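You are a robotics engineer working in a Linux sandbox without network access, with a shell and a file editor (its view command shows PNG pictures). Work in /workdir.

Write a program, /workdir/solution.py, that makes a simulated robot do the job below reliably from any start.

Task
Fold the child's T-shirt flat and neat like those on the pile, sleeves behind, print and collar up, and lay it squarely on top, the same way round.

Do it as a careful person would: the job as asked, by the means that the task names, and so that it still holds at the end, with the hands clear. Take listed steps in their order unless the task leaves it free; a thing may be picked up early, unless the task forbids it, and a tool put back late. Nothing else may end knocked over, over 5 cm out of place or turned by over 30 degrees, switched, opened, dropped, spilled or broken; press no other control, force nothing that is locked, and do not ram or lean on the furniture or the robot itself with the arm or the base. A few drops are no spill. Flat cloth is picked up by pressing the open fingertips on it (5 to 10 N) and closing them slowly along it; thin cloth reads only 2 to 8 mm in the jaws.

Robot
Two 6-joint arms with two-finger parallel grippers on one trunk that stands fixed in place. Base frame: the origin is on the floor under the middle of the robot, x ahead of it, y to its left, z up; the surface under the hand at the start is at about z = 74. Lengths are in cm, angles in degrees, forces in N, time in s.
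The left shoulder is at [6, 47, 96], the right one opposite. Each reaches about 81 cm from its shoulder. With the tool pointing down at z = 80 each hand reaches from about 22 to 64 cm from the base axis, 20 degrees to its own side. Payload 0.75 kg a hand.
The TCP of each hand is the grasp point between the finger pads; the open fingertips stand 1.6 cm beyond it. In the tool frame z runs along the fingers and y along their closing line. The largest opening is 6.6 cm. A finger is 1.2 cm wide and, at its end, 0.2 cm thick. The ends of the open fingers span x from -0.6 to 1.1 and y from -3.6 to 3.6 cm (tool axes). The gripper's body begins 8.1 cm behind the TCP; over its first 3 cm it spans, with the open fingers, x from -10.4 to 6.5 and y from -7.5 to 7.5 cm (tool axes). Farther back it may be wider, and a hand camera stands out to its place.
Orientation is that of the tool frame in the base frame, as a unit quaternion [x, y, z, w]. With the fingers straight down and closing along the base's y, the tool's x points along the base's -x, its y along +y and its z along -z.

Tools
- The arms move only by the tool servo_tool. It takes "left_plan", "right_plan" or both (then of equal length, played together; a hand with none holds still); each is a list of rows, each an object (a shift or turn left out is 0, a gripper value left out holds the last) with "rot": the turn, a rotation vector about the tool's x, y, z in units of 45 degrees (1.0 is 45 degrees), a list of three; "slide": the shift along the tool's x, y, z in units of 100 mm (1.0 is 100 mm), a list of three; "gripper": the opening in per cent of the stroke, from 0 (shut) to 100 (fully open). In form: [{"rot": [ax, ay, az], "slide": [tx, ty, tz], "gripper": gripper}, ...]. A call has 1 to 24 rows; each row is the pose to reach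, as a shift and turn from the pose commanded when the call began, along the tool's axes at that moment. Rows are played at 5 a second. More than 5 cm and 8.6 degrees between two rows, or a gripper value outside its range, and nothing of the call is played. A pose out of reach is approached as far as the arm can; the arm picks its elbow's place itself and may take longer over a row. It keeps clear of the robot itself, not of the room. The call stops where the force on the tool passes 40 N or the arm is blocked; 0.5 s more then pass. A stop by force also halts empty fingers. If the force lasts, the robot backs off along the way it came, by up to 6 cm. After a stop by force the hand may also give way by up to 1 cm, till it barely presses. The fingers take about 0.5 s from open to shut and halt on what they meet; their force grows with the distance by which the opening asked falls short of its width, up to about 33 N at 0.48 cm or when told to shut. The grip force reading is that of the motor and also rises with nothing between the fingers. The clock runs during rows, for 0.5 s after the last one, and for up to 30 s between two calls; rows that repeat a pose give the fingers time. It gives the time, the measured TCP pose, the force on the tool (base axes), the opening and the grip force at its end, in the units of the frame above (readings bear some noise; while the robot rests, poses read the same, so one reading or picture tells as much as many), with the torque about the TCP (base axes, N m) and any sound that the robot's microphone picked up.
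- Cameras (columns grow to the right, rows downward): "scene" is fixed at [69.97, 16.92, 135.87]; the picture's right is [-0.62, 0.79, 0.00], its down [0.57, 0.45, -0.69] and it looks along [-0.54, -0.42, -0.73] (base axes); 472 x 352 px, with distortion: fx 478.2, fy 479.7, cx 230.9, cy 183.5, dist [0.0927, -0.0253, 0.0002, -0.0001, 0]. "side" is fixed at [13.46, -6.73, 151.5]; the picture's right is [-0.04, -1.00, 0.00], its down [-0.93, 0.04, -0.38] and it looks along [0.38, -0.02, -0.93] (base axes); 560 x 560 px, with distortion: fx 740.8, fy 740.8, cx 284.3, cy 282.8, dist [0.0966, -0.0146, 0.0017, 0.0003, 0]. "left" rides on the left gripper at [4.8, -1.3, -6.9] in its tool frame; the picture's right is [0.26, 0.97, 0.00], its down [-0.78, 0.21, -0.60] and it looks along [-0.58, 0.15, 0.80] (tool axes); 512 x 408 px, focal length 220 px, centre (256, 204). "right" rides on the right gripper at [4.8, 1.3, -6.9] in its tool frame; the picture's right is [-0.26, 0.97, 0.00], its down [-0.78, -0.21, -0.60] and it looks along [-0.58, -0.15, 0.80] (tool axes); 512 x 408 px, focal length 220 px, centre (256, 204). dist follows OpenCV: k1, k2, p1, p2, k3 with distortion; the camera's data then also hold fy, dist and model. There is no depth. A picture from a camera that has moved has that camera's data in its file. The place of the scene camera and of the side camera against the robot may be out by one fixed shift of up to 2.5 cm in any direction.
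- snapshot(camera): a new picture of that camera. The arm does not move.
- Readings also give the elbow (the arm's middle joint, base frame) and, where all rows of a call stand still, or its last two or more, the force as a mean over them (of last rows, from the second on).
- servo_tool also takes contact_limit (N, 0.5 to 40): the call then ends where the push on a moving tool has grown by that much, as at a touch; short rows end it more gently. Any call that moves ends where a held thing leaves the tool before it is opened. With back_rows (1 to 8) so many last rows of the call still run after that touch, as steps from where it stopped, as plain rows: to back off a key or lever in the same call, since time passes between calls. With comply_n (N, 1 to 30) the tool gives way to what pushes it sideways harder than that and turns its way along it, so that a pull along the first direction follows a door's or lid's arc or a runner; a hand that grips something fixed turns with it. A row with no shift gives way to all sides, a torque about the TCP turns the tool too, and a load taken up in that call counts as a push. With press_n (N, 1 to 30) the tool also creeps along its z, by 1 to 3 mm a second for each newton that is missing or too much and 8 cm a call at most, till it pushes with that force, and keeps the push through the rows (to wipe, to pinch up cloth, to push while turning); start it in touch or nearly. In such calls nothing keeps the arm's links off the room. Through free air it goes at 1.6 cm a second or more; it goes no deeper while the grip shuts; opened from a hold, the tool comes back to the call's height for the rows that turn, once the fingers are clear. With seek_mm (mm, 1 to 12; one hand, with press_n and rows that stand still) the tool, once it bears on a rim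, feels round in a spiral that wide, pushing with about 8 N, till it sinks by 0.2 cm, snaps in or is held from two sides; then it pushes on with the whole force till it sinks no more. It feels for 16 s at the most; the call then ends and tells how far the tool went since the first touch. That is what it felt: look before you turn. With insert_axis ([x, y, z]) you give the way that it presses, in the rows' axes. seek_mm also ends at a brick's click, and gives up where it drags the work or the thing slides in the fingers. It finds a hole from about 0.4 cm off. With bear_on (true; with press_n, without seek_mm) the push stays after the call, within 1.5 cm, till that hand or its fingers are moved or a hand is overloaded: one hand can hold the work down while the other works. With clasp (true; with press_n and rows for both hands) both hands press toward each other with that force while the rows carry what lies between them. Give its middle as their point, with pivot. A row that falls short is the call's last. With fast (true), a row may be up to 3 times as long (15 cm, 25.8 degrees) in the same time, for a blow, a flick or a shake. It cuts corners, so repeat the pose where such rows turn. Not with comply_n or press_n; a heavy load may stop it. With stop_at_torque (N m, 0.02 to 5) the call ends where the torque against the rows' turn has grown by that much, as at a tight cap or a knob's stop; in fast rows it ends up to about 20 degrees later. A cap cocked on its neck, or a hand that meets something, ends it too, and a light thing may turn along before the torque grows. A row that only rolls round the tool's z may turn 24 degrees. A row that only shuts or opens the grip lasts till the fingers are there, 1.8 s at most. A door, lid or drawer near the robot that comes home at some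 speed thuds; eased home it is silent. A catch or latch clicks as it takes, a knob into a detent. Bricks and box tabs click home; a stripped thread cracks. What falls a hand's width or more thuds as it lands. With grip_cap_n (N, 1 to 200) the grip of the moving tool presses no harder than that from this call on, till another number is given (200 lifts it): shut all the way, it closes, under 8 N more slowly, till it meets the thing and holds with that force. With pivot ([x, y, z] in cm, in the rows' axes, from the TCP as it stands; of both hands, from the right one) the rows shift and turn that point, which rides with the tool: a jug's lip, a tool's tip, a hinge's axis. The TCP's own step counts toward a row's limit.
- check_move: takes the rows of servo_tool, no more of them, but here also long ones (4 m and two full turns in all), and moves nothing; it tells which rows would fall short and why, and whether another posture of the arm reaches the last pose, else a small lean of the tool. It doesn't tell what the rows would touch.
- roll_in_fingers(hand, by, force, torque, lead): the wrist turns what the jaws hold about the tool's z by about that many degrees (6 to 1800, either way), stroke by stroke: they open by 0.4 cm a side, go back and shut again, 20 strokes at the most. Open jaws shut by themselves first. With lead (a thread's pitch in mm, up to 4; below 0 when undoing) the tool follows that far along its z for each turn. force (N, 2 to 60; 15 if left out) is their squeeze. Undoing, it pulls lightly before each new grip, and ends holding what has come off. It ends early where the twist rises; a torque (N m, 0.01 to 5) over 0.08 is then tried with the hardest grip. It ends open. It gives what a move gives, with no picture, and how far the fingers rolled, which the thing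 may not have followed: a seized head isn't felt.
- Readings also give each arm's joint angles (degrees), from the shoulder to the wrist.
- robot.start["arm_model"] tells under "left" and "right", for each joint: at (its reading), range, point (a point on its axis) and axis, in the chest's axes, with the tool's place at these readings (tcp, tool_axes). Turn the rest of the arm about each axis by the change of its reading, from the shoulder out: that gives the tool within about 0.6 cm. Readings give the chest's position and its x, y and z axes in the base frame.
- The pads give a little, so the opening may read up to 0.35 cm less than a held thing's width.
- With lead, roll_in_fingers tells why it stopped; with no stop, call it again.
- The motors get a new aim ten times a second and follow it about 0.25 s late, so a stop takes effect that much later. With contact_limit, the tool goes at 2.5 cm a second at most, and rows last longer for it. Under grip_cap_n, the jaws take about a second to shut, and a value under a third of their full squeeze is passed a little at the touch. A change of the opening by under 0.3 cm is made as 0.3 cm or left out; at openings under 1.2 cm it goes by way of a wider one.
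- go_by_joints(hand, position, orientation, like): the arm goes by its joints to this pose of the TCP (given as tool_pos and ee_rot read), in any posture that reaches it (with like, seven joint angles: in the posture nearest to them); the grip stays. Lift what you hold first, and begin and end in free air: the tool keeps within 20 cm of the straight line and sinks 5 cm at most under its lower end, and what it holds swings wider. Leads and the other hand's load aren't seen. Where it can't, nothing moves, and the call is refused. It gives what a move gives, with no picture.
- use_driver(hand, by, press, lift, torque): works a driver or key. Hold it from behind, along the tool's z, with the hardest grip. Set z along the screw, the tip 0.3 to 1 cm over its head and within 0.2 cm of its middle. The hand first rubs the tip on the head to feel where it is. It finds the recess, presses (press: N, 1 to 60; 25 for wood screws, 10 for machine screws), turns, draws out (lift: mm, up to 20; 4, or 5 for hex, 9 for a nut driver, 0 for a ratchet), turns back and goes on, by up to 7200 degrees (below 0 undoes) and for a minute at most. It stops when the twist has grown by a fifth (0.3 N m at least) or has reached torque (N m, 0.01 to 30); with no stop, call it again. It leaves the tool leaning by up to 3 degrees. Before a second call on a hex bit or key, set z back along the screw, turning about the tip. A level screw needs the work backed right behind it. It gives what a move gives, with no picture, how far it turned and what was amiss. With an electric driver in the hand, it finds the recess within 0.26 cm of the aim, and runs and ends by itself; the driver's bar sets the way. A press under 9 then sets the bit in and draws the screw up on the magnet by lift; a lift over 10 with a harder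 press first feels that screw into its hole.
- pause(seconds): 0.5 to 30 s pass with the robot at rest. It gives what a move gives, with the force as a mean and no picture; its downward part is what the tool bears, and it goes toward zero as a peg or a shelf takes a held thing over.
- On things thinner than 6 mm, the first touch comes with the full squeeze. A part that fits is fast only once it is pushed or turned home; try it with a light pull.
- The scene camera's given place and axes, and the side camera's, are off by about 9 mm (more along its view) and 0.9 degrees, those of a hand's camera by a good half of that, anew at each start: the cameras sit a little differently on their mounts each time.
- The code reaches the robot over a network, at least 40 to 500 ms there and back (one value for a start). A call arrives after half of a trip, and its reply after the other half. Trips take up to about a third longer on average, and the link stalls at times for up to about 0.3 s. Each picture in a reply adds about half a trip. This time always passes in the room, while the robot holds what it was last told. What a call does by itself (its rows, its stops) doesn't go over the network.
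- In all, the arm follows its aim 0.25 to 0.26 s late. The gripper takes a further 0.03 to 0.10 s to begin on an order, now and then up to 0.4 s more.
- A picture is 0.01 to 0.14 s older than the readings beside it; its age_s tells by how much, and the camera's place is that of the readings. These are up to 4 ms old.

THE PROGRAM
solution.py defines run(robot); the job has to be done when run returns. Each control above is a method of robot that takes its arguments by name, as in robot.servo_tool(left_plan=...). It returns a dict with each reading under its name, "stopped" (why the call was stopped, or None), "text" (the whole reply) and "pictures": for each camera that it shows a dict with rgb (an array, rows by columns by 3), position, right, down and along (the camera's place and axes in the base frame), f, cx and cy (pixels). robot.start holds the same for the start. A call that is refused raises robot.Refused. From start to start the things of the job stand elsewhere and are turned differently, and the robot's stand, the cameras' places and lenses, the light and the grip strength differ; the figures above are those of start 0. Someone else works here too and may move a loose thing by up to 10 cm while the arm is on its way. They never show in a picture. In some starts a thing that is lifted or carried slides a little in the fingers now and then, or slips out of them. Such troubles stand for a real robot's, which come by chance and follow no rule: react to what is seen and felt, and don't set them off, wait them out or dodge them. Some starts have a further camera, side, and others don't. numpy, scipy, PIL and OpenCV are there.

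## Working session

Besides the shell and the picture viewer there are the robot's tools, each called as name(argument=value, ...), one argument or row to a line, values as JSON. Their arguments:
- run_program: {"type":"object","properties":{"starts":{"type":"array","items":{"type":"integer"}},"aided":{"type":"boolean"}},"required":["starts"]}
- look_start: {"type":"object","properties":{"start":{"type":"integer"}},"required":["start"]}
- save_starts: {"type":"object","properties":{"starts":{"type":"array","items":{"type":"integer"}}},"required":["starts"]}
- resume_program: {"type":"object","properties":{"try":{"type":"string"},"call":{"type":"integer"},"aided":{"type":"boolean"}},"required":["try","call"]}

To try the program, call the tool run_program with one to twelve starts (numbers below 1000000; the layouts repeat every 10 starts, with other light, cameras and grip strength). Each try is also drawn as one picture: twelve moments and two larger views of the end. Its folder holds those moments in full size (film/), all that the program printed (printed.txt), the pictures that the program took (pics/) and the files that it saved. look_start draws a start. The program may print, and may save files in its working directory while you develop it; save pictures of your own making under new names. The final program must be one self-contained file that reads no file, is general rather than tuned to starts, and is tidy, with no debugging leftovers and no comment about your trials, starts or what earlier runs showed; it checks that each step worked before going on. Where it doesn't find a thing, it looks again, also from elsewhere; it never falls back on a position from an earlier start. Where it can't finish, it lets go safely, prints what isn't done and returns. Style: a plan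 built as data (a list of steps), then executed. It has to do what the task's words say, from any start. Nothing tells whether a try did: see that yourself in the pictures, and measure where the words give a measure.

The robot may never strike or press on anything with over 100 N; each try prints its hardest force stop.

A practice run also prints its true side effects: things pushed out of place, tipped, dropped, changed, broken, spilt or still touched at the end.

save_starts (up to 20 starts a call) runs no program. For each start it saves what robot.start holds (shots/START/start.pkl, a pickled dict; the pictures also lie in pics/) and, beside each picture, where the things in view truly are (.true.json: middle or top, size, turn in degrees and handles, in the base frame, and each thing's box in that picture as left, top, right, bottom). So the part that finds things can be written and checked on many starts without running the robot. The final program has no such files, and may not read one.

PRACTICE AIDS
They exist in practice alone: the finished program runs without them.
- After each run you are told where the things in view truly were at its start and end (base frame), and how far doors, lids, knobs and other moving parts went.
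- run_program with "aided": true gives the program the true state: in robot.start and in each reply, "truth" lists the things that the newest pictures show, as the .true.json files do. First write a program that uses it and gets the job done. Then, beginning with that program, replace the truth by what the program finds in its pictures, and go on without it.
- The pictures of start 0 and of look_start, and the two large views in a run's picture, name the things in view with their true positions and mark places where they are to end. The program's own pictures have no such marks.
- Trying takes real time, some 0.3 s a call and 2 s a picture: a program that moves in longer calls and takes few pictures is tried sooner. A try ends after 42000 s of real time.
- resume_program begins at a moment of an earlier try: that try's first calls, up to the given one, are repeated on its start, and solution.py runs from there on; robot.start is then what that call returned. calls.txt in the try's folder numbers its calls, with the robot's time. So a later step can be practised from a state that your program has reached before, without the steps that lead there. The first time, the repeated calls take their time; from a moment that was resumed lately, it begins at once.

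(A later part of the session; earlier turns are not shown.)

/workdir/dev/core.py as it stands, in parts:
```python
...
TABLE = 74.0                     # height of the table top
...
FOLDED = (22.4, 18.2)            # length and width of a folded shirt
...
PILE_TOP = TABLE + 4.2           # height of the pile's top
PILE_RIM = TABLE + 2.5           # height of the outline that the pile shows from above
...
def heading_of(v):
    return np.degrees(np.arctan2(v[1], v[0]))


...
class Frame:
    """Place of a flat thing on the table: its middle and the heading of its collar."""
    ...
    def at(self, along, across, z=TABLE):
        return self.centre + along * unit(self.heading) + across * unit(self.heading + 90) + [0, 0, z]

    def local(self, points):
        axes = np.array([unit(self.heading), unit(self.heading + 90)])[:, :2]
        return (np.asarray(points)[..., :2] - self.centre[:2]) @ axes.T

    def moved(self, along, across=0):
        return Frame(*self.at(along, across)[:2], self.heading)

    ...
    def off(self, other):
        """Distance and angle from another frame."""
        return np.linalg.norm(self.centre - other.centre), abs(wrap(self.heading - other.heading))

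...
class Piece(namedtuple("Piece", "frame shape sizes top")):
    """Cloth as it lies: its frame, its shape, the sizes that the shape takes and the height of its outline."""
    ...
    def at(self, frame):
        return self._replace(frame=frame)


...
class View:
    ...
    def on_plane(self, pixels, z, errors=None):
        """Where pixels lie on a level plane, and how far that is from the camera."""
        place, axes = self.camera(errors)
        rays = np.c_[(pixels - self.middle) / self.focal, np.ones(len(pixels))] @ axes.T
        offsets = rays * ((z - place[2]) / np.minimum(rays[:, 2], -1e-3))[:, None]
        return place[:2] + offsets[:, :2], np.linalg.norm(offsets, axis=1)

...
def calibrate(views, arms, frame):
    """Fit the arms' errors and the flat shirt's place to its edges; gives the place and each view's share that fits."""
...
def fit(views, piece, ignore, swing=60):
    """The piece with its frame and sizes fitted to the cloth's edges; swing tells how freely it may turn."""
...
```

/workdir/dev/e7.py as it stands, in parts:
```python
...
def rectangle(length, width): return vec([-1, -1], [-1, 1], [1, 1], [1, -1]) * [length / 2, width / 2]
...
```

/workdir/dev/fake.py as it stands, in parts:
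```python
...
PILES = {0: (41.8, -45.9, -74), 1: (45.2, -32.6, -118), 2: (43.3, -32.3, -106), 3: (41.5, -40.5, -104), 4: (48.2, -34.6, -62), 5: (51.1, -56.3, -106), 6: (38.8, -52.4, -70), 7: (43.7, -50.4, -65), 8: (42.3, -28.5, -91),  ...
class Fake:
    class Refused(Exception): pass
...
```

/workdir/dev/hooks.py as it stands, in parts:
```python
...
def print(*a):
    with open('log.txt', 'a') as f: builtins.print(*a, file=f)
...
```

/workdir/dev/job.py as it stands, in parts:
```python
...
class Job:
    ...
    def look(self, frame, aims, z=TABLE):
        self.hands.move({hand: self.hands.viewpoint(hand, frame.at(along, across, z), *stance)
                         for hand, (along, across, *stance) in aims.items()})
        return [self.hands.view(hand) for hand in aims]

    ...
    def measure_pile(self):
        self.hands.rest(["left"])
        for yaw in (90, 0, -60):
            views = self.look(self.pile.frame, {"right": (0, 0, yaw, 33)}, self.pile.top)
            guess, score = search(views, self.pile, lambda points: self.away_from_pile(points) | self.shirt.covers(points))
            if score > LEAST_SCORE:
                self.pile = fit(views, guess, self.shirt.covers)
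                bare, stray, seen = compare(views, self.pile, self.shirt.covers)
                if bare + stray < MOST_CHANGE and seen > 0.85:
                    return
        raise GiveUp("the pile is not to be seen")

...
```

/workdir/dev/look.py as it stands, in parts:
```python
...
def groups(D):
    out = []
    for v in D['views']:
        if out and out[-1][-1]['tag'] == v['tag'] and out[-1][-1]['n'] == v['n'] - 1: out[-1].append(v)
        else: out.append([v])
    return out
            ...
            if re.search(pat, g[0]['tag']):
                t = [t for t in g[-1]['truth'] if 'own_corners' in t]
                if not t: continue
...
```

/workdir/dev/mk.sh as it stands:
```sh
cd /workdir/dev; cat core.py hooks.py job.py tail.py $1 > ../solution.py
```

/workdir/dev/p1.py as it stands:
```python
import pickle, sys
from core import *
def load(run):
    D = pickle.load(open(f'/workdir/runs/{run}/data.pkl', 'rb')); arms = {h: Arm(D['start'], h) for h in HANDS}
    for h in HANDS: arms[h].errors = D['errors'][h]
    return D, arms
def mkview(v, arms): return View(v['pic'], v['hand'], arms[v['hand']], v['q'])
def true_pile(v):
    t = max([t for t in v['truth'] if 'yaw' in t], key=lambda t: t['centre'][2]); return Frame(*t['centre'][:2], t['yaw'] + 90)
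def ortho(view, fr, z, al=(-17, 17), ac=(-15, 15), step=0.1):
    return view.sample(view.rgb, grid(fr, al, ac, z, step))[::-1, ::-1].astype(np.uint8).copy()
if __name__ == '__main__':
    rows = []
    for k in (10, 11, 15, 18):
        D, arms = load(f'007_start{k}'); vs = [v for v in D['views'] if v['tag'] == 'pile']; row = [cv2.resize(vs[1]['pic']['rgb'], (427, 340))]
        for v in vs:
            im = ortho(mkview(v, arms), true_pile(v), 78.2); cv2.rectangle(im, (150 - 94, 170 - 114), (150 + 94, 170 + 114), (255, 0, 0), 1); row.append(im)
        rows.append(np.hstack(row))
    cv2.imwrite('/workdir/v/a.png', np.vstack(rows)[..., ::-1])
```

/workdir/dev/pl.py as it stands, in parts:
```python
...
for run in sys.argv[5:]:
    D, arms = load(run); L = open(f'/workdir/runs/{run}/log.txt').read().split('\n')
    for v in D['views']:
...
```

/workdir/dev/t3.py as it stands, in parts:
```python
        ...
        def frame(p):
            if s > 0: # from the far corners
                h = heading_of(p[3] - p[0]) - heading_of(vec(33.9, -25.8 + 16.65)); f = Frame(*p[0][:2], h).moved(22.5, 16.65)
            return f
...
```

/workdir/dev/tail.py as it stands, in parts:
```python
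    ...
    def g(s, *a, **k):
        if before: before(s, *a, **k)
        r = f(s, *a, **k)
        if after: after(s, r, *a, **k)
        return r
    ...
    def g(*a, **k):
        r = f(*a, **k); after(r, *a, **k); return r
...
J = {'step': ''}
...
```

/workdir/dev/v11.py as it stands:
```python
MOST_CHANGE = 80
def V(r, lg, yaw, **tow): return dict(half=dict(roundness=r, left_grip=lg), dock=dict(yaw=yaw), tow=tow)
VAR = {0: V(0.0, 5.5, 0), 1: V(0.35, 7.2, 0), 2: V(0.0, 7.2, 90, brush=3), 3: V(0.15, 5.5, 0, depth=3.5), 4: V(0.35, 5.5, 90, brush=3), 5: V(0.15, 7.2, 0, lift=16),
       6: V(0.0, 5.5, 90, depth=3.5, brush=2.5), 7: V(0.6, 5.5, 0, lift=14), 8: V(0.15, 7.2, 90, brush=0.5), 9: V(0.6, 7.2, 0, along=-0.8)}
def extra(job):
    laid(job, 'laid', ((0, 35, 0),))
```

```bash
cd /workdir/dev; cat > c2.py <<'E'
from look import *
D, arms = load('010_start12'); G = groups(D)
V = lambda tag: [mkview(v, arms) for v in [g for g in G if g[0]['tag'] == tag][0]]
pile = Piece(None, printed_shape, (), PILE_RIM); shirt = Piece(None, shirt_shape, (), TABLE + .3)
sv = [mkview(v, arms) for v in D['views'] if v['tag'].startswith('survey')]
pile, s = search(sv[:2], pile, nowhere); shirt, s2 = search(sv[:2], shirt, pile.covers); print(pile.frame.centre, s, shirt.frame.centre, s2)
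fr, fits = calibrate(sv, arms, shirt.frame); print(fr.centre, fits)
p = fit(V('half look'), Piece(Frame(39.3, 0, -4), printed_shape, FOLDED, TABLE + 1.2), pile.covers); print(p.frame.centre, p.sizes, compare(V('half look'), p, pile.covers))
pile = fit(V('pile look'), pile, p.covers); print(pile.frame.centre, pile.frame.heading, compare(V('pile look'), pile, p.covers))
w = [mkview(v, arms) for v in D['views'] if v['tag'] == 'tow carry' and v['hand'] == 'right'][:1]
for d in ((0,0),(3,0),(-3,0),(0,3),(0,-3),(6,0),(0,6),(0,-6)): print(d, compare(w, pile.at(pile.frame.moved(*d)), nowhere))
for run in ('010_start11', '010_start12', '010_start15', '010_start13', '010_start1', '010_start6'):
    D, arms = load(run); vs = [v for v in D['views'] if v['tag'] == 'laid look']; v = [mkview(vs[1], arms)]; pl = true_pile(vs[1])
    s = fit(v, Piece(pl, printed_shape, FOLDED, PILE_TOP + 1.2), nowhere); print(run, pl.local(s.frame.centre).round(1), round(s.frame.heading - pl.heading, 1), np.round(s.sizes, 1), compare(v, s, nowhere))
E
python3 c2.py
cat > fake2.py <<'E'
import sys, os, numpy as np
sys.argv = sys.argv[:1]
from fake import *
os.makedirs('/tmp/f', exist_ok=True); os.chdir('/tmp/f'); from cal1 import frame as tframe
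for k, mode in [(1, 'search'), (5, 'search'), (1, 'near'), (2, 'far'), (3, 'half'), (5, 'tow'), (6, 'pile'), (7, 'giveup'), (1, 'blind')]:
    if os.path.exists('log.txt'): os.remove('log.txt')
    f = Fake(k); hem, u, v = tframe(f.truth); T = m.Frame(*(hem + 22.5 * u), m.heading_of(u))
    x, y, yaw = PILES[k % 10]; P = m.Frame(x, y, yaw + 90); m.J.pop('layout', 0); n = [0]
    def search(v, p, *a, **k):
        low = mode == 'search' and len(v) < 6 and m.J['step'] == 'survey' or mode == 'blind' and m.J['step'] == 'pile'
        return p.at(T if p.shape is m.shirt_shape else P), 0.1 if low else 0.8
    m.search = search; m.calibrate = lambda *a: (T, [1] * 9); m.fit = lambda v, p, *a, **k: p
    def compare(*a):
        if mode == 'pile' and m.J['rig'].tag == 'tow carry' and not n[0]: n[0] = 1; return 200, 0, 1
        return 0, 0, 1
    m.compare = compare; st = f.servo_tool
    def servo(**kw):
        if m.J['rig'].tag == mode + ' carry' and not n[0]:
            n[0] = 1; out = st(**{k: v[:2] for k, v in kw.items()}); f.st['right_grip_width'] = 0.0; return dict(f.st, stopped='left the tool')
        if mode == 'giveup' and m.J['rig'].tag == 'half carry':
            n[0] += 1
            if n[0] == 2: raise f.Refused('no')
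        return st(**kw)
    f.servo_tool = servo
    print('start', k, mode); m.run(f); print('  time', round(f.t), [l for l in open('log.txt') if l.startswith(('Giv', 'Try', 'The', 'Not'))])
E
python3 fake2.py
```

```text
[ 44. -32.   0.] 0.7871195077896118 [48. 10.  0.] 0.686603307723999
[47.6942144  10.61526584  0.        ] [np.float64(1.0), np.float64(1.0), np.float64(1.0), np.float64(1.0), np.float64(1.0), np.float64(1.0), np.float64(1.0), np.float64(0.9927007299270073)]
[39.70555369 -0.13158911  0.        ] (np.float64(23.15901686241146), np.float64(18.01337809233329)) (np.int64(9), np.int64(1), np.float64(0.8435754189944135))
[ 43.34206942 -31.9976555    0.        ] -17.320630455371454 (np.int64(4), np.int64(0), np.float64(0.8584070796460177))
(0, 0) (np.int64(0), np.int64(140), np.float64(0.5339233038348082))
(3, 0) (np.int64(0), np.int64(161), np.float64(0.41297935103244837))
(-3, 0) (np.int64(1), np.int64(129), np.float64(0.45103857566765576))
(0, 3) (np.int64(0), np.int64(143), np.float64(0.5370919881305638))
(0, -3) (np.int64(0), np.int64(104), np.float64(0.3746312684365782))
(6, 0) (np.int64(0), np.int64(204), np.float64(0.27728613569321536))
(0, 6) (np.int64(9), np.int64(133), np.float64(0.5384615384615384))
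(0, -6) (np.int64(0), np.int64(119), np.float64(0.19411764705882353))
010_start11 [-0.9 -0.3] 3.6 [21.8 20. ] (np.int64(2), np.int64(0), np.float64(0.8653295128939829))
010_start12 [-0.6 -0.2] 0.6 [22.2 18.5] (np.int64(1), np.int64(0), np.float64(0.879154078549849))
010_start15 [-0.4  0.8] -2.6 [22.7 19.2] (np.int64(1), np.int64(0), np.float64(0.8895522388059701))
010_start13 [-0.1  0.1] -2.8 [21.2 21. ] (np.int64(6), np.int64(14), np.float64(0.8533724340175953))
010_start1 [-0.3  1.2] -2.8 [21.2 18.9] (np.int64(1), np.int64(1), np.float64(0.9072847682119205))
010_start6 [ 2.2 -0.4] -3.1 [24.5 18.9] (np.int64(6), np.int64(32), np.float64(0.8266666666666667))
start 1 search
  time 168 ['The shirt lies folded on the pile.\n']
start 5 search
  time 169 ['The shirt lies folded on the pile.\n']
start 1 near
  time 176 ['Trying again to fold the near side in: the cloth slipped from the fingers.\n', 'The shirt lies folded on the pile.\n']
start 2 far
  time 172 ['Trying again to fold the far side in: the cloth slipped from the fingers.\n', 'The shirt lies folded on the pile.\n']
start 3 half
  time 172 ['Trying again to fold the shirt in half: the cloth slipped from the fingers.\n', 'The shirt lies folded on the pile.\n']
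start 5 tow
  time 179 ['Trying again to lay the shirt on the pile: the cloth slipped from the fingers.\n', 'The shirt lies folded on the pile.\n']
start 6 pile
  time 180 ['Trying again to lay the shirt on the pile: the pile has moved.\n', 'The shirt lies folded on the pile.\n']
start 7 giveup
  time 110 ['Giving up: no.\n', 'Not done: fold the shirt in half; measure the pile; slide the shirt beside the pile; lay the shirt on the pile; make sure that it lies squarely.\n']
start 1 blind
  time 127 ['Giving up: the pile is not to be seen.\n', 'Not done: measure the pile; slide the shirt beside the pile; lay the shirt on the pile; make sure that it lies squarely.\n']
```

```bash
cd /workdir/dev; sed -i 's/seen > 0.85/seen > 0.7/' job.py; sh mk.sh v11.py; python3 fake.py 3
```

```text
start 3
  time 158 ['The shirt lies folded on the pile.\n']
```

run_program(
  starts=[20,21,22,23,24,25,26,27,28,29,31,35],
  aided=true,
)

```text
start 20: the program ran to its end; ended at 204 s after 124 calls; force stops 0; side effects: none; picture: runs/011_start20/film.png
truly, at the start (base frame, cm): teal class t-shirt middle [42.6, -0.9, 74.2], its own corners (two of the hem, then the upper outer ends) [[20.0, -18.2, 74.2], [19.0, 15.1, 74.2], [53.3, 24.7, 74.3], [54.8, -25.8, 74.3]], the middle of its top edge [62.9, -0.3, 74.2], 100% lying open; folded class t-shirt middle [41.8, -45.9, 77.1], turned -74.0 degrees; folded class t-shirt middle [42.8, -44.7, 75.0], turned -77.0 degrees
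truly, at the end (base frame, cm): teal class t-shirt middle [41.0, -45.9, 79.5], its own corners (two of the hem, then the upper outer ends) [[47.9, -38.9, 79.2], [50.2, -45.7, 79.3], [42.5, -42.7, 79.1], [44.7, -48.2, 79.3]], the middle of its top edge [51.5, -43.5, 78.3], 28% lying open; folded class t-shirt middle [41.8, -45.9, 77.1], turned -74.0 degrees; folded class t-shirt middle [42.8, -44.7, 75.0], turned -77.0 degrees

start 21: the program ran to its end; ended at 195 s after 124 calls; force stops 0; side effects: none; picture: runs/011_start21/film.png
truly, at the start (base frame, cm): teal class t-shirt middle [42.3, 14.7, 74.2], its own corners (two of the hem, then the upper outer ends) [[19.4, -2.3, 74.2], [18.9, 31.0, 74.2], [53.3, 40.1, 74.2], [54.2, -10.3, 74.3]], the middle of its top edge [62.6, 15.0, 74.2], 100% lying open; folded class t-shirt middle [45.2, -32.6, 77.1], turned -118.0 degrees; folded class t-shirt middle [46.1, -32.3, 75.0], turned -121.0 degrees
truly, at the end (base frame, cm): teal class t-shirt middle [43.8, -32.8, 79.5], its own corners (two of the hem, then the upper outer ends) [[52.8, -34.1, 79.2], [49.2, -40.3, 78.9], [47.9, -31.3, 81.0], [45.7, -33.4, 79.6]], the middle of its top edge [53.3, -38.3, 78.3], 28% lying open; folded class t-shirt middle [45.2, -32.6, 77.1], turned -118.0 degrees; folded class t-shirt middle [46.1, -32.3, 75.0], turned -121.0 degrees

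start 22: the program ran to its end; ended at 171 s after 124 calls; force stops 0; side effects: none; picture: runs/011_start22/film.png
truly, at the start (base frame, cm): teal class t-shirt middle [48.4, 10.5, 74.2], its own corners (two of the hem, then the upper outer ends) [[26.3, -7.4, 74.2], [24.3, 25.8, 74.2], [58.4, 36.4, 74.3], [61.3, -14.0, 74.3]], the middle of its top edge [68.7, 11.7, 74.2], 100% lying open; folded class t-shirt middle [43.3, -32.3, 77.1], turned -106.0 degrees; folded class t-shirt middle [44.3, -32.2, 75.0], turned -109.0 degrees
truly, at the end (base frame, cm): teal class t-shirt middle [41.4, -32.1, 79.5], its own corners (two of the hem, then the upper outer ends) [[52.0, -31.0, 79.4], [48.2, -39.3, 78.4], [45.2, -30.3, 78.9], [42.8, -23.2, 79.2]], the middle of its top edge [51.6, -33.8, 78.7], 27% lying open; folded class t-shirt middle [43.3, -32.3, 77.1], turned -106.0 degrees; folded class t-shirt middle [44.3, -32.2, 75.0], turned -109.0 degrees

start 23: the program ran to its end; ended at 182 s after 124 calls; force stops 0; side effects: none; picture: runs/011_start23/film.png
truly, at the start (base frame, cm): teal class t-shirt middle [45.1, 9.2, 74.2], its own corners (two of the hem, then the upper outer ends) [[24.0, -10.0, 74.2], [20.2, 23.1, 74.2], [53.7, 35.5, 74.3], [59.3, -14.6, 74.3]], the middle of its top edge [65.3, 11.4, 74.2], 100% lying open; folded class t-shirt middle [41.5, -40.5, 77.1], turned -104.0 degrees; folded class t-shirt middle [42.5, -40.6, 75.0], turned -107.0 degrees
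truly, at the end (base frame, cm): teal class t-shirt middle [40.2, -41.0, 79.5], its own corners (two of the hem, then the upper outer ends) [[50.2, -39.5, 79.5], [47.9, -46.2, 78.8], [43.3, -38.1, 80.1], [42.2, -46.2, 79.3]], the middle of its top edge [50.7, -43.4, 78.3], 27% lying open; folded class t-shirt middle [41.5, -40.5, 77.1], turned -104.0 degrees; folded class t-shirt middle [42.5, -40.6, 75.0], turned -107.0 degrees

start 24: the program ran to its end; ended at 188 s after 124 calls; force stops 0; side effects: none; picture: runs/011_start24/film.png
truly, at the start (base frame, cm): teal class t-shirt middle [47.2, 14.1, 74.2], its own corners (two of the hem, then the upper outer ends) [[27.6, -6.6, 74.2], [21.3, 26.1, 74.2], [53.7, 41.1, 74.3], [63.2, -8.5, 74.3]], the middle of its top edge [67.1, 18.0, 74.2], 100% lying open; folded class t-shirt middle [48.2, -34.6, 77.1], turned -62.0 degrees
truly, at the end (base frame, cm): teal class t-shirt middle [46.9, -34.4, 79.4], its own corners (two of the hem, then the upper outer ends) [[52.9, -26.9, 79.2], [55.9, -34.4, 79.0], [47.6, -29.2, 79.8], [50.1, -30.2, 78.7]], the middle of its top edge [56.1, -28.9, 78.3], 28% lying open; folded class t-shirt middle [48.2, -34.6, 77.1], turned -62.0 degrees; folded class t-shirt middle [48.8, -34.2, 75.0], turned -65.0 degrees

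start 25: the program ran to its end; ended at 197 s after 124 calls; force stops 0; side effects: none; picture: runs/011_start25/film.png
truly, at the start (base frame, cm): teal class t-shirt middle [43.8, -12.1, 74.2], its own corners (two of the hem, then the upper outer ends) [[22.1, -30.6, 74.2], [19.4, 2.5, 74.2], [53.2, 13.9, 74.3], [57.3, -36.4, 74.3]], the middle of its top edge [64.0, -10.5, 74.2], 100% lying open; folded class t-shirt middle [51.1, -56.3, 77.1], turned -106.0 degrees; folded class t-shirt middle [52.1, -56.2, 75.0], turned -108.0 degrees
truly, at the end (base frame, cm): teal class t-shirt middle [49.7, -55.6, 79.5], its own corners (two of the hem, then the upper outer ends) [[59.3, -54.6, 79.1], [56.5, -61.2, 79.2], [54.4, -52.7, 80.2], [52.5, -49.5, 79.1]], the middle of its top edge [60.0, -58.5, 78.3], 27% lying open; folded class t-shirt middle [51.1, -56.3, 77.1], turned -106.0 degrees; folded class t-shirt middle [52.1, -56.2, 75.0], turned -108.0 degrees

start 26: the program ran to its end; ended at 178 s after 124 calls; force stops 0; side effects: none; picture: runs/011_start26/film.png
truly, at the start (base frame, cm): teal class t-shirt middle [46.0, -8.2, 74.2], its own corners (two of the hem, then the upper outer ends) [[23.5, -25.7, 74.2], [22.3, 7.6, 74.2], [56.6, 17.5, 74.3], [58.4, -33.0, 74.3]], the middle of its top edge [66.3, -7.4, 74.2], 100% lying open; folded class t-shirt middle [38.8, -52.4, 77.1], turned -70.0 degrees; folded class t-shirt middle [39.6, -51.4, 75.0], turned -73.0 degrees
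truly, at the end (base frame, cm): teal class t-shirt middle [38.1, -52.2, 79.4], its own corners (two of the hem, then the upper outer ends) [[46.7, -46.5, 79.5], [48.3, -53.1, 78.8], [39.8, -47.1, 80.0], [41.7, -52.9, 78.6]], the middle of its top edge [48.1, -49.2, 78.8], 27% lying open; folded class t-shirt middle [38.8, -52.4, 77.1], turned -70.0 degrees; folded class t-shirt middle [39.6, -51.4, 75.0], turned -73.0 degrees

start 27: the program ran to its end; ended at 209 s after 124 calls; force stops 0; side effects: none; picture: runs/011_start27/film.png
truly, at the start (base frame, cm): teal class t-shirt middle [42.8, -4.4, 74.2], its own corners (two of the hem, then the upper outer ends) [[20.8, -22.5, 74.2], [18.6, 10.7, 74.2], [52.6, 21.6, 74.3], [55.9, -28.8, 74.3]], the middle of its top edge [63.0, -3.0, 74.2], 100% lying open
truly, at the end (base frame, cm): teal class t-shirt middle [42.6, -50.9, 79.5], its own corners (two of the hem, then the upper outer ends) [[47.7, -43.0, 78.9], [51.3, -50.9, 78.9], [43.8, -46.0, 79.5], [46.5, -48.2, 78.6]], the middle of its top edge [52.9, -46.6, 78.3], 29% lying open; folded class t-shirt middle [43.7, -50.4, 77.1], turned -65.0 degrees; folded class t-shirt middle [44.4, -49.8, 75.0], turned -68.0 degrees

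start 28: the program ran to its end; ended at 178 s after 124 calls; force stops 0; side effects: none; picture: runs/011_start28/film.png
truly, at the start (base frame, cm): teal class t-shirt middle [48.7, 9.4, 74.2], its own corners (two of the hem, then the upper outer ends) [[22.2, -1.1, 74.2], [30.2, 31.2, 74.2], [65.9, 31.2, 74.3], [53.8, -17.8, 74.3]], the middle of its top edge [68.4, 4.6, 74.2], 100% lying open; folded class t-shirt middle [42.3, -28.5, 77.1], turned -91.0 degrees; folded class t-shirt middle [43.3, -28.3, 75.0], turned -94.0 degrees
truly, at the end (base frame, cm): teal class t-shirt middle [41.0, -28.1, 79.6], its own corners (two of the hem, then the upper outer ends) [[50.4, -23.7, 79.1], [49.7, -32.6, 78.7], [42.7, -25.5, 80.2], [43.6, -22.8, 79.1]], the middle of its top edge [50.0, -27.3, 78.9], 26% lying open; folded class t-shirt middle [42.3, -28.5, 77.1], turned -91.0 degrees; folded class t-shirt middle [43.3, -28.3, 75.0], turned -94.0 degrees

start 29: the program ran to its end; ended at 176 s after 124 calls; force stops 0; side effects: none; picture: runs/011_start29/film.png
truly, at the start (base frame, cm): teal class t-shirt middle [43.3, 3.6, 74.2], its own corners (two of the hem, then the upper outer ends) [[20.5, -13.4, 74.2], [19.9, 19.9, 74.2], [54.4, 29.0, 74.3], [55.2, -21.4, 74.3]], the middle of its top edge [63.6, 4.0, 74.2], 100% lying open; folded class t-shirt middle [39.6, -35.3, 77.1], turned -72.0 degrees; folded class t-shirt middle [40.5, -34.2, 75.0], turned -75.0 degrees
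truly, at the end (base frame, cm): teal class t-shirt middle [38.8, -35.6, 79.4], its own corners (two of the hem, then the upper outer ends) [[45.5, -30.0, 79.1], [47.5, -38.7, 78.7], [41.0, -31.1, 79.9], [42.4, -27.6, 79.0]], the middle of its top edge [49.8, -33.2, 78.3], 29% lying open; folded class t-shirt middle [39.6, -35.3, 77.1], turned -72.0 degrees; folded class t-shirt middle [40.5, -34.2, 75.0], turned -75.0 degrees

start 31: the program ran to its end; ended at 178 s after 124 calls; force stops 0; side effects: none; picture: runs/011_start31/film.png
truly, at the start (base frame, cm): teal class t-shirt middle [42.3, 14.7, 74.2], its own corners (two of the hem, then the upper outer ends) [[19.4, -2.3, 74.2], [18.9, 31.0, 74.2], [53.3, 40.1, 74.2], [54.2, -10.3, 74.3]], the middle of its top edge [62.6, 15.0, 74.2], 100% lying open; folded class t-shirt middle [45.2, -32.6, 77.1], turned -118.0 degrees; folded class t-shirt middle [46.1, -32.3, 75.0], turned -121.0 degrees
truly, at the end (base frame, cm): teal class t-shirt middle [43.6, -32.5, 79.6], its own corners (two of the hem, then the upper outer ends) [[51.9, -32.4, 79.1], [48.4, -40.3, 78.9], [47.6, -31.0, 80.8], [47.8, -32.1, 78.9]], the middle of its top edge [52.4, -37.4, 78.3], 28% lying open; folded class t-shirt middle [45.2, -32.6, 77.1], turned -118.0 degrees; folded class t-shirt middle [46.1, -32.3, 75.0], turned -121.0 degrees

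start 35: the program ran to its end; ended at 183 s after 124 calls; force stops 0; side effects: none; picture: runs/011_start35/film.png
truly, at the start (base frame, cm): teal class t-shirt middle [43.8, -12.1, 74.2], its own corners (two of the hem, then the upper outer ends) [[22.1, -30.6, 74.2], [19.4, 2.5, 74.2], [53.2, 13.9, 74.3], [57.3, -36.4, 74.3]], the middle of its top edge [64.0, -10.5, 74.2], 100% lying open; folded class t-shirt middle [51.1, -56.3, 77.1], turned -106.0 degrees; folded class t-shirt middle [52.1, -56.2, 75.0], turned -108.0 degrees
truly, at the end (base frame, cm): teal class t-shirt middle [49.9, -55.7, 79.6], its own corners (two of the hem, then the upper outer ends) [[60.7, -53.0, 79.3], [57.4, -62.6, 79.2], [50.1, -54.3, 78.7], [54.1, -50.4, 79.1]], the middle of its top edge [59.4, -58.7, 78.4], 28% lying open; folded class t-shirt middle [51.1, -56.3, 77.1], turned -106.0 degrees; folded class t-shirt middle [52.1, -56.2, 75.0], turned -108.0 degrees
```

```bash
cd /workdir/dev; cat > ev.py <<'E'
"""usage: ev.py out runs... -> truth measures of the laid shirt and top views"""
import sys, re
from p1 import *
np.set_printoptions(precision=1, suppress=True, linewidth=220, sign=' ')
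ims = []
for run in sys.argv[2:]:
    D, arms = load(run); L = open(f'/workdir/runs/{run}/log.txt').read()
    vs = [v for v in D['views'] if v['tag'] in ('final look', 'laid look')]
    if not vs: print(run, 'no end', re.findall(r'(?:Giving|Trying).*', L)); continue
    v = vs[0]; pl = true_pile(v); t = [t for t in v['truth'] if 'own_corners' in t][0]
    C = pl.local(np.array(t['corners'])); C = C[np.argsort(np.arctan2(C[:, 1], C[:, 0]))]; O = pl.local(np.array(t['own_corners'])); N = pl.local(np.array(t['neck']))
    tops = re.findall(r'FIT (half|dock) look.* top ([\d.]+)', L)
    print(run[4:].ljust(9), 'along', C[[0, 3, 1, 2], 0], 'across', C[:, 1], 'neck', N, round(t['neck'][2] - 78.2, 1), 'hem', O[:2].ravel(), 'cuffs', O[2:, 1], 'top', [round(float(z) - 74, 1) for _, z in tops], round(t['top_z'] - 78.2, 1), re.findall(r'(?:Giving|Trying).*', L) or '')
    im = ortho(mkview(v, arms), pl, 80.0, (-16, 16), (-12.8, 12.8)); cv2.rectangle(im, (128 - 94, 160 - 114), (128 + 94, 160 + 114), (255, 0, 0), 1)
    cv2.putText(im, run[4:], (3, 14), 0, 0.5, (255, 0, 0), 1); ims.append(im[:320, :256])
ims += [np.zeros_like(ims[0])] * (-len(ims) % 6)
cv2.imwrite(sys.argv[1], np.vstack([np.hstack(ims[i:i + 6]) for i in range(0, len(ims), 6)])[..., ::-1])
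E
R=$(cd ../runs; ls -d 011_*); python3 ev.py ../v/a.png $R; for r in $R; do echo -n "$r "; grep COMPARE ../runs/$r/log.txt | awk '{printf "%s%s %s/%s ", substr($2,1,2),substr($3,1,1),$4,$5}'; echo; done; grep -h "FIT dock" ../runs/011*/log.txt | cut -c1-90;  R=15 N=256 python3 look.py ../v/b.png 6 '^half look' $(cd ../runs; ls -d 011_*); python3 -c "
import cv2,numpy as np
cv2.imwrite('../v/a.png',np.vstack([cv2.imread('../v/%s.png'%k) for k in 'ba']))"
```

```text
start20   along [ -9.2 -11.6   9.8   7.7] across [-9.3 -7.9 10.7  8.2] neck [10.  -0.4] 0.1 hem [ 7.8  5.   8.1 -2.1] cuffs [ 2.9 -3. ] top [4.1, 3.4] 4.1 
start21   along [-10.5 -10.9   9.3   9.1] across [-9.7 -9.8  8.1  7.7] neck [ 9.8 -1.2] 0.1 hem [ 7.4  2.2  7.1 -4.9] cuffs [ 2.4 -0.5] top [4.3, 4.3] 4.1 
start22   along [-10.1 -12.3   8.9   7.4] across [-10.9  -8.3  10.4   7.5] neck [ 8.4  0.8] 0.5 hem [ 8.   3.6  6.6 -5.4] cuffs [ 2.4  8.6] top [3.9, 3.7] 3.7 
start23   along [ -9.5 -11.1   9.6   7.7] across [-9.4 -9.1  9.6  7.6] neck [ 9.6 -0.6] 0.1 hem [ 8.2  3.1  7.6 -4. ] cuffs [ 2.8 -5.4] top [3.8, 3.8] 4.0 
start24   along [ -9.5 -11.6   9.3   8.4] across [-8.5 -7.8 10.6  8.6] neck [ 9.7  1.3] 0.1 hem [ 7.8  4.6  6.9 -3.4] cuffs [ 5.  3.] top [3.4, 3.3] 3.3 
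start25   along [ -9.5 -12.2   9.1   6.8] across [-9.7 -8.6 10.6  7.6] neck [ 9.2  0.3] 0.1 hem [ 7.4  3.9  6.5 -3.2] cuffs [ 4.4  6.9] top [4.1, 3.9] 3.8 
start26   along [-10.2  -9.7   9.4   9.3] across [-8.2 -8.5  9.9  9. ] neck [ 9.8 -0.2] 0.6 hem [ 9.4  2.8  8.7 -3.9] cuffs [ 4.6 -1.5] top [3.8, 3.8] 4.1 
start27   along [-10.  -11.3  10.    6. ] across [-9.  -9.6 11.2  8.5] neck [ 9.9 -0.4] 0.1 hem [ 6.8  5.   6.7 -3.7] cuffs [ 3.9  0.8] top [3.6, 3.6] 4.3 
start28   along [-9.3 -9.2  9.3  7.3] across [-10.1  -8.   11.2   8.9] neck [ 7.7  1.3] 0.7 hem [ 8.   4.9  7.5 -4. ] cuffs [ 3.   5.7] top [4.9, 4.6] 4.6 
start29   along [-10.9 -10.1   8.9   9.8] across [ -8.4 -10.4   8.4   9.2] neck [10.3 -1.2] 0.1 hem [ 7.2  3.2  6.5 -5.7] cuffs [ 3.6  6.5] top [4.4, 4.2] 4.2 
start31   along [ -9.9 -12.   10.1   8.3] across [-10.6  -8.8   9.2   8.1] neck [ 8.6 -0.9] 0.1 hem [ 5.8  3.3  6.4 -5.3] cuffs [ 2.5  1.7] top [4.6, 4.0] 4.4 
start35   along [-9.8 -9.8  9.1  8.2] across [-8.9 -8.7 11.1 10. ] neck [ 8.6 -0. ] 0.2 hem [ 8.3  5.8  7.8 -4.3] cuffs [ 1.6  6.5] top [4.6, 4.4] 4.4 
011_start20 tus 0/0 tul 0/0 nep 0/0 nel 4/2 drs 1/0 drl 0/0 fap 0/0 fal 0/0 sts 0/0 stl 0/0 hap 0/0 hal 0/0 pil 2/0 dos 0/0 dol 0/0 top 0/0 toc 0/122 fil 3/0 
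011_start21 tus 0/0 tul 0/0 nep 0/0 nel 0/0 drs 0/0 drl 0/0 fap 0/0 fal 0/1 sts 0/1 stl 0/0 hap 0/0 hal 0/0 pil 1/0 dos 0/0 dol 2/0 top 0/0 toc 0/127 fil 0/2 
011_start22 tus 0/0 tul 1/1 nep 0/0 nel 0/0 drs 0/0 drl 0/0 fap 0/0 fal 0/1 sts 0/1 stl 0/0 hap 0/0 hal 9/2 pil 1/0 dos 4/2 dol 0/2 top 0/2 toc 0/147 fil 1/0 
011_start23 tus 0/0 tul 0/0 nep 0/0 nel 0/1 drs 0/1 drl 0/1 fap 0/0 fal 1/1 sts 0/1 stl 0/1 hap 0/0 hal 0/1 pil 2/0 dos 0/1 dol 3/0 top 0/0 toc 0/163 fil 0/0 
011_start24 tus 0/0 tul 3/1 nep 0/1 nel 0/1 drs 0/0 drl 0/0 fap 0/0 fal 0/0 sts 0/1 stl 0/1 hap 0/0 hal 0/1 pil 1/0 dos 0/0 dol 2/0 top 0/1 toc 0/153 fil 1/2 
011_start25 tus 0/0 tul 8/0 nep 0/0 nel 3/0 drs 5/0 drl 2/0 fap 0/0 fal 0/0 sts 9/0 stl 0/0 hap 0/0 hal 10/0 pil 1/0 dos 0/0 dol 1/0 top 0/0 toc 0/165 fil 2/0 
011_start26 tus 0/0 tul 0/1 nep 0/0 nel 1/0 drs 1/0 drl 3/0 fap 0/0 fal 0/0 sts 0/0 stl 0/1 hap 0/0 hal 0/2 pil 0/0 dos 0/2 dol 0/1 top 0/0 toc 0/153 fil 1/0 
011_start27 tus 0/0 tul 1/0 nep 0/0 nel 0/0 drs 0/0 drl 0/1 fap 0/0 fal 3/1 sts 0/1 stl 0/2 hap 0/0 hal 0/0 pil 0/0 dos 0/0 dol 0/0 top 0/0 toc 0/157 fil 0/0 
011_start28 tus 0/1 tul 0/0 nep 0/0 nel 0/1 drs 0/0 drl 0/1 fap 0/1 fal 1/0 sts 0/0 stl 0/0 hap 0/0 hal 1/5 pil 0/1 dos 1/5 dol 0/1 top 0/1 toc 0/170 fil 3/1 
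011_start29 tus 0/0 tul 3/0 nep 0/0 nel 0/3 drs 0/3 drl 0/1 fap 0/0 fal 0/6 sts 0/6 stl 0/0 hap 0/0 hal 0/1 pil 2/0 dos 0/0 dol 0/0 top 0/0 toc 0/140 fil 0/0 
011_start31 tus 0/0 tul 0/1 nep 0/0 nel 1/1 drs 1/1 drl 0/0 fap 0/0 fal 0/0 sts 0/0 stl 0/0 hap 0/0 hal 9/2 pil 2/0 dos 0/0 dol 4/0 top 0/0 toc 0/158 fil 0/0 
011_start35 tus 0/0 tul 1/1 nep 0/0 nel 0/1 drs 0/1 drl 0/0 fap 0/0 fal 2/1 sts 2/1 stl 0/0 hap 0/0 hal 0/2 pil 2/0 dos 0/2 dol 1/0 top 0/0 toc 0/150 fil 2/2 
FIT dock look guess (34.7, -21.2) h 15.8 -> (35.4, -19.5) h 16.5 [22.31 18.11] TRUE corner
FIT dock look guess (57.1, -10.1) h -28.4 -> (56.1, -9.6) h -27.9 [22.26 18.77] TRUE corne
FIT dock look guess (50.6, -8.3) h -17.4 -> (49.9, -7.1) h -15.9 [22.06 19.46] TRUE corner
FIT dock look guess (48.0, -16.1) h -15.0 -> (47.6, -15.2) h -14.6 [22.48 18.69] TRUE corn
FIT dock look guess (36.4, -12.1) h 27.7 -> (36.5, -10.9) h 20.7 [22.4  18.37] TRUE corner
FIT dock look guess (57.9, -31.6) h -16.1 -> (57.9, -30.4) h -17.1 [22.16 18.74] TRUE corn
FIT dock look guess (30.8, -28.5) h 19.2 -> (31.0, -27.8) h 17.6 [22.14 18.52] TRUE corner
FIT dock look guess (33.4, -27.0) h 25.0 -> (33.9, -26.2) h 24.3 [23.06 18.27] TRUE corner
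FIT dock look guess (43.0, -2.8) h -1.3 -> (42.1, -2.2) h 0.4 [21.99 18.96] TRUE corners [
FIT dock look guess (31.8, -11.2) h 17.4 -> (32.2, -11.2) h 18.4 [23.32 18.45] TRUE corner
FIT dock look guess (57.1, -10.0) h -28.2 -> (56.3, -9.5) h -24.0 [22.8  18.61] TRUE corne
FIT dock look guess (58.4, -31.4) h -15.8 -> (58.3, -29.8) h -14.3 [22.12 18.93] TRUE corn
```

View /workdir/v/a.png

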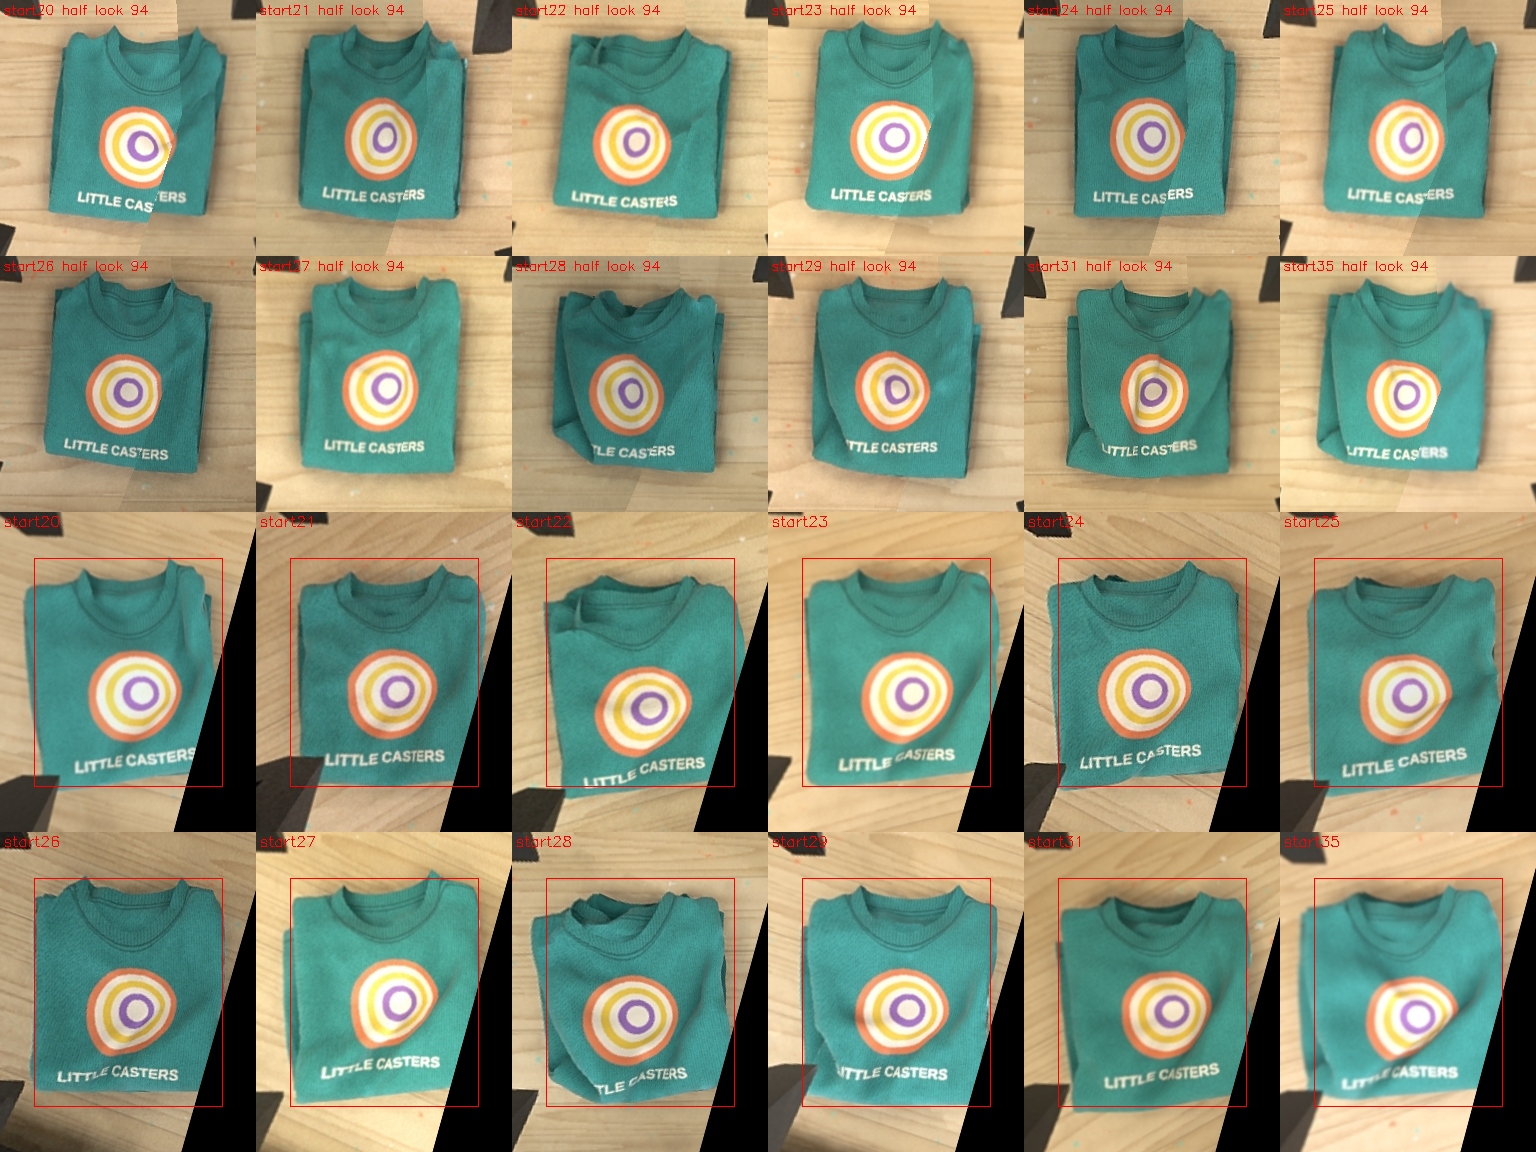

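```bash
cd /workdir/dev; cat > c3.py <<'E'
import sys
from look import *
np.set_printoptions(precision=1, suppress=True, linewidth=220)
SH = dict(turned=(shirt_shape, .3), near=(shirt_shape, .3), dragged=(shirt_shape, .3), far=(strip_shape, .5), strip=(strip_shape, .5), half=(printed_shape, 1.2), dock=(printed_shape, 1.2))
res = {}
for run in sys.argv[1:]:
    D, arms = load(run); G = groups(D); mp = [m for m in D['marks'] if m['tag'] == 'pile look'][-1]; pile = Piece(Frame(*mp['frame']), printed_shape, (), PILE_RIM)
    for g in G:
        if g[0]['tag'].split()[-1] in ('slide', 'pinch'):
            ms = [m for m in D['marks'] if m['n'] < g[0]['n'] and m['tag'].endswith('look') and not m['tag'].startswith('pile')]
            if not ms: continue
            m = ms[-1]; sh, z = SH[m['tag'].split()[0]]; p = Piece(Frame(*m['frame']), sh, m['sizes'], TABLE + z); V = [mkview(v, arms) for v in g]
            res.setdefault(g[0]['tag'], []).append([sum(compare(V, p.at(p.frame.moved(*d)), pile.covers)[:2]) for d in ((0,0),(3,0),(-3,0),(0,3),(0,-3),(6,0),(-6,0),(0,6),(0,-6))])
    w = [mkview(v, arms) for v in D['views'] if v['tag'] == 'tow carry'][:1]; F = pile.frame
    ign = lambda q: (F.local(q)[:, 1] > 2) | (np.linalg.norm(F.local(q), axis=1) > 25)
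    s, sc = search(w, pile._replace(top=PILE_TOP - .5), ign); f = fit(w, pile._replace(top=PILE_TOP - .5), ign, swing=3)
    v = w[0]; r, g_, b = cv2.GaussianBlur(v.rgb.astype(np.float32), (0, 0), 1).transpose(2, 0, 1); ys, xs = np.nonzero((b > 1.15 * g_) & (r > 1.05 * g_) & (b > 60))
    P = F.local(v.on_plane(np.c_[xs, ys].astype(float), PILE_TOP)[0]); P = P[P[:, 1] < 10]
    print(run, 'search', F.local(s.frame.centre), round(s.frame.heading - F.heading), round(sc, 2), 'fit', F.local(f.frame.centre), 'purple', len(P), np.median(P, 0) if len(P) else None)
for k, r in res.items(): print(k.ljust(14), np.min(r, 0), np.max(r, 0)[0])
E
python3 c3.py $(cd ../runs; ls -d 011_*)
```

```text
011_start20 search [10.7 -0.7] -101 0.14 fit [ 0.3 -1.2] purple 517 [-2.9 -0.5]
011_start21 search [ 5.9 -9.2] 128 0.14 fit [0.  0.6] purple 471 [-3.3  0.9]
011_start22 search [-0.1  0.1] -3 0.19 fit [-0.1  0.2] purple 352 [-3.5  0.6]
011_start23 search [-0.6  0.1] -10 0.24 fit [-0.5  0.3] purple 249 [-3.9  0.5]
011_start24 search [0.1 0.3] -3 0.19 fit [-0.1  0.6] purple 317 [-3.5  1. ]
011_start25 search [ 0.1 -0.4] -9 0.2 fit [ 0.  -0.1] purple 305 [-3.4  0.3]
011_start26 search [-0.   0.1] -4 0.27 fit [-0.3  0.4] purple 492 [-3.3  0.9]
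011_start27 search [-0.2 -0.3] 0 0.21 fit [-0.4  0. ] purple 306 [-3.6  0.5]
011_start28 search [-0.4  0.8] -4 0.28 fit [-0.2  0.8] purple 447 [-3.4  1. ]
011_start29 search [  6.  -10.2] 58 0.18 fit [0.  0.7] purple 457 [-3.3  1. ]
011_start31 search [0.2 1.3] -7 0.19 fit [-0.3  0.7] purple 373 [-3.4  0.9]
011_start35 search [0.3 0.5] -9 0.2 fit [-0.   0.1] purple 433 [-3.3  0.6]
near pinch     [  0   3  15   5  19  79 113  73  98] 1
dragged slide  [  0   2   7  15  36  43  46  41 144] 5
far pinch      [ 0 14 17 12  4 84 55 88 62] 1
strip slide    [ 0 12  6  6 10 64 45 53 89] 9
half pinch     [ 0 12 20 14  7 55 75 80 62] 0
dock slide     [ 0  2 14  5 20 51 74 62 63] 6
tow pinch      [ 0  1  5 14 28 16 40 68 90] 2
```

```bash
cd /workdir/dev; cat > c4.py <<'E'
import sys
from look import *
np.set_printoptions(precision=1, suppress=True, linewidth=220)
SH = dict(turned=(shirt_shape, .3), near=(shirt_shape, .3), dragged=(shirt_shape, .3), far=(strip_shape, .5), strip=(strip_shape, .5), half=(printed_shape, 1.2), dock=(printed_shape, 1.2))
res = {}
for run in sys.argv[1:]:
    D, arms = load(run); G = groups(D); mp = [m for m in D['marks'] if m['tag'] == 'pile look'][-1]; pile = Piece(Frame(*mp['frame']), printed_shape, (), PILE_RIM)
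    for g in G:
        if g[0]['tag'].split()[-1] in ('slide', 'pinch'):
            ms = [m for m in D['marks'] if m['n'] < g[0]['n'] and m['tag'].endswith('look') and not m['tag'].startswith('pile')]
            if not ms: continue
            m = ms[-1]; sh, z = SH[m['tag'].split()[0]]; p = Piece(Frame(*m['frame']), sh, m['sizes'], TABLE + z); V = [mkview(v, arms) for v in g]
            row = []
            for d in ((0,0),(2.5,0),(-2.5,0),(0,2.5),(0,-2.5),(6,0),(-6,0),(0,6),(0,-6)):
                q = Piece(p.frame.moved(*d), p.outline, (), p.top); f = fit(V, q, pile.covers, swing=1); row.append(f.frame.off(q.frame)[0])
            res.setdefault(g[0]['tag'], []).append(row)
for k, r in res.items(): print(k.ljust(14), np.min(r, 0), np.sort(np.array(r)[:, 0]))
E
python3 c4.py $(cd ../runs; ls -d 011_*)
```

```text
near pinch     [0.1 2.  2.3 1.9 2.5 5.5 5.8 5.4 6. ] [0.1 0.1 0.1 0.2 0.3 0.3 0.3 0.3 0.4 0.4 0.6 0.7]
dragged slide  [0.1 2.4 2.  1.7 2.4 5.9 5.5 5.2 5.9] [0.1 0.1 0.1 0.1 0.1 0.1 0.2 0.2 0.3 0.5 0.5 0.9]
far pinch      [0.1 2.2 2.4 2.  2.2 5.7 5.9 5.5 5.7] [0.1 0.1 0.1 0.1 0.2 0.2 0.2 0.3 0.3 0.4 0.4 0.6]
strip slide    [0.2 2.5 1.8 2.5 2.1 6.  5.3 6.  5.6] [0.2 0.2 0.3 0.3 0.3 0.5 0.5 0.5 0.5 0.6 0.6 0.7]
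half pinch     [0.1 2.3 2.2 2.2 1.8 5.8 5.6 5.7 5.2] [0.1 0.1 0.1 0.1 0.1 0.2 0.2 0.2 0.3 0.3 0.4 0.9]
dock slide     [0.4 1.  2.1 1.2 2.1 4.5 0.7 0.5 0.9] [0.4 0.4 0.5 0.6 0.6 0.7 0.7 0.9 0.9 1.1 1.5 1.5]
tow pinch      [0.1 0.9 2.4 2.  2.6 0.4 5.9 4.  1. ] [0.1 0.2 0.4 0.5 0.6 0.6 0.7 0.9 1.1 1.1 1.5 1.6]
```

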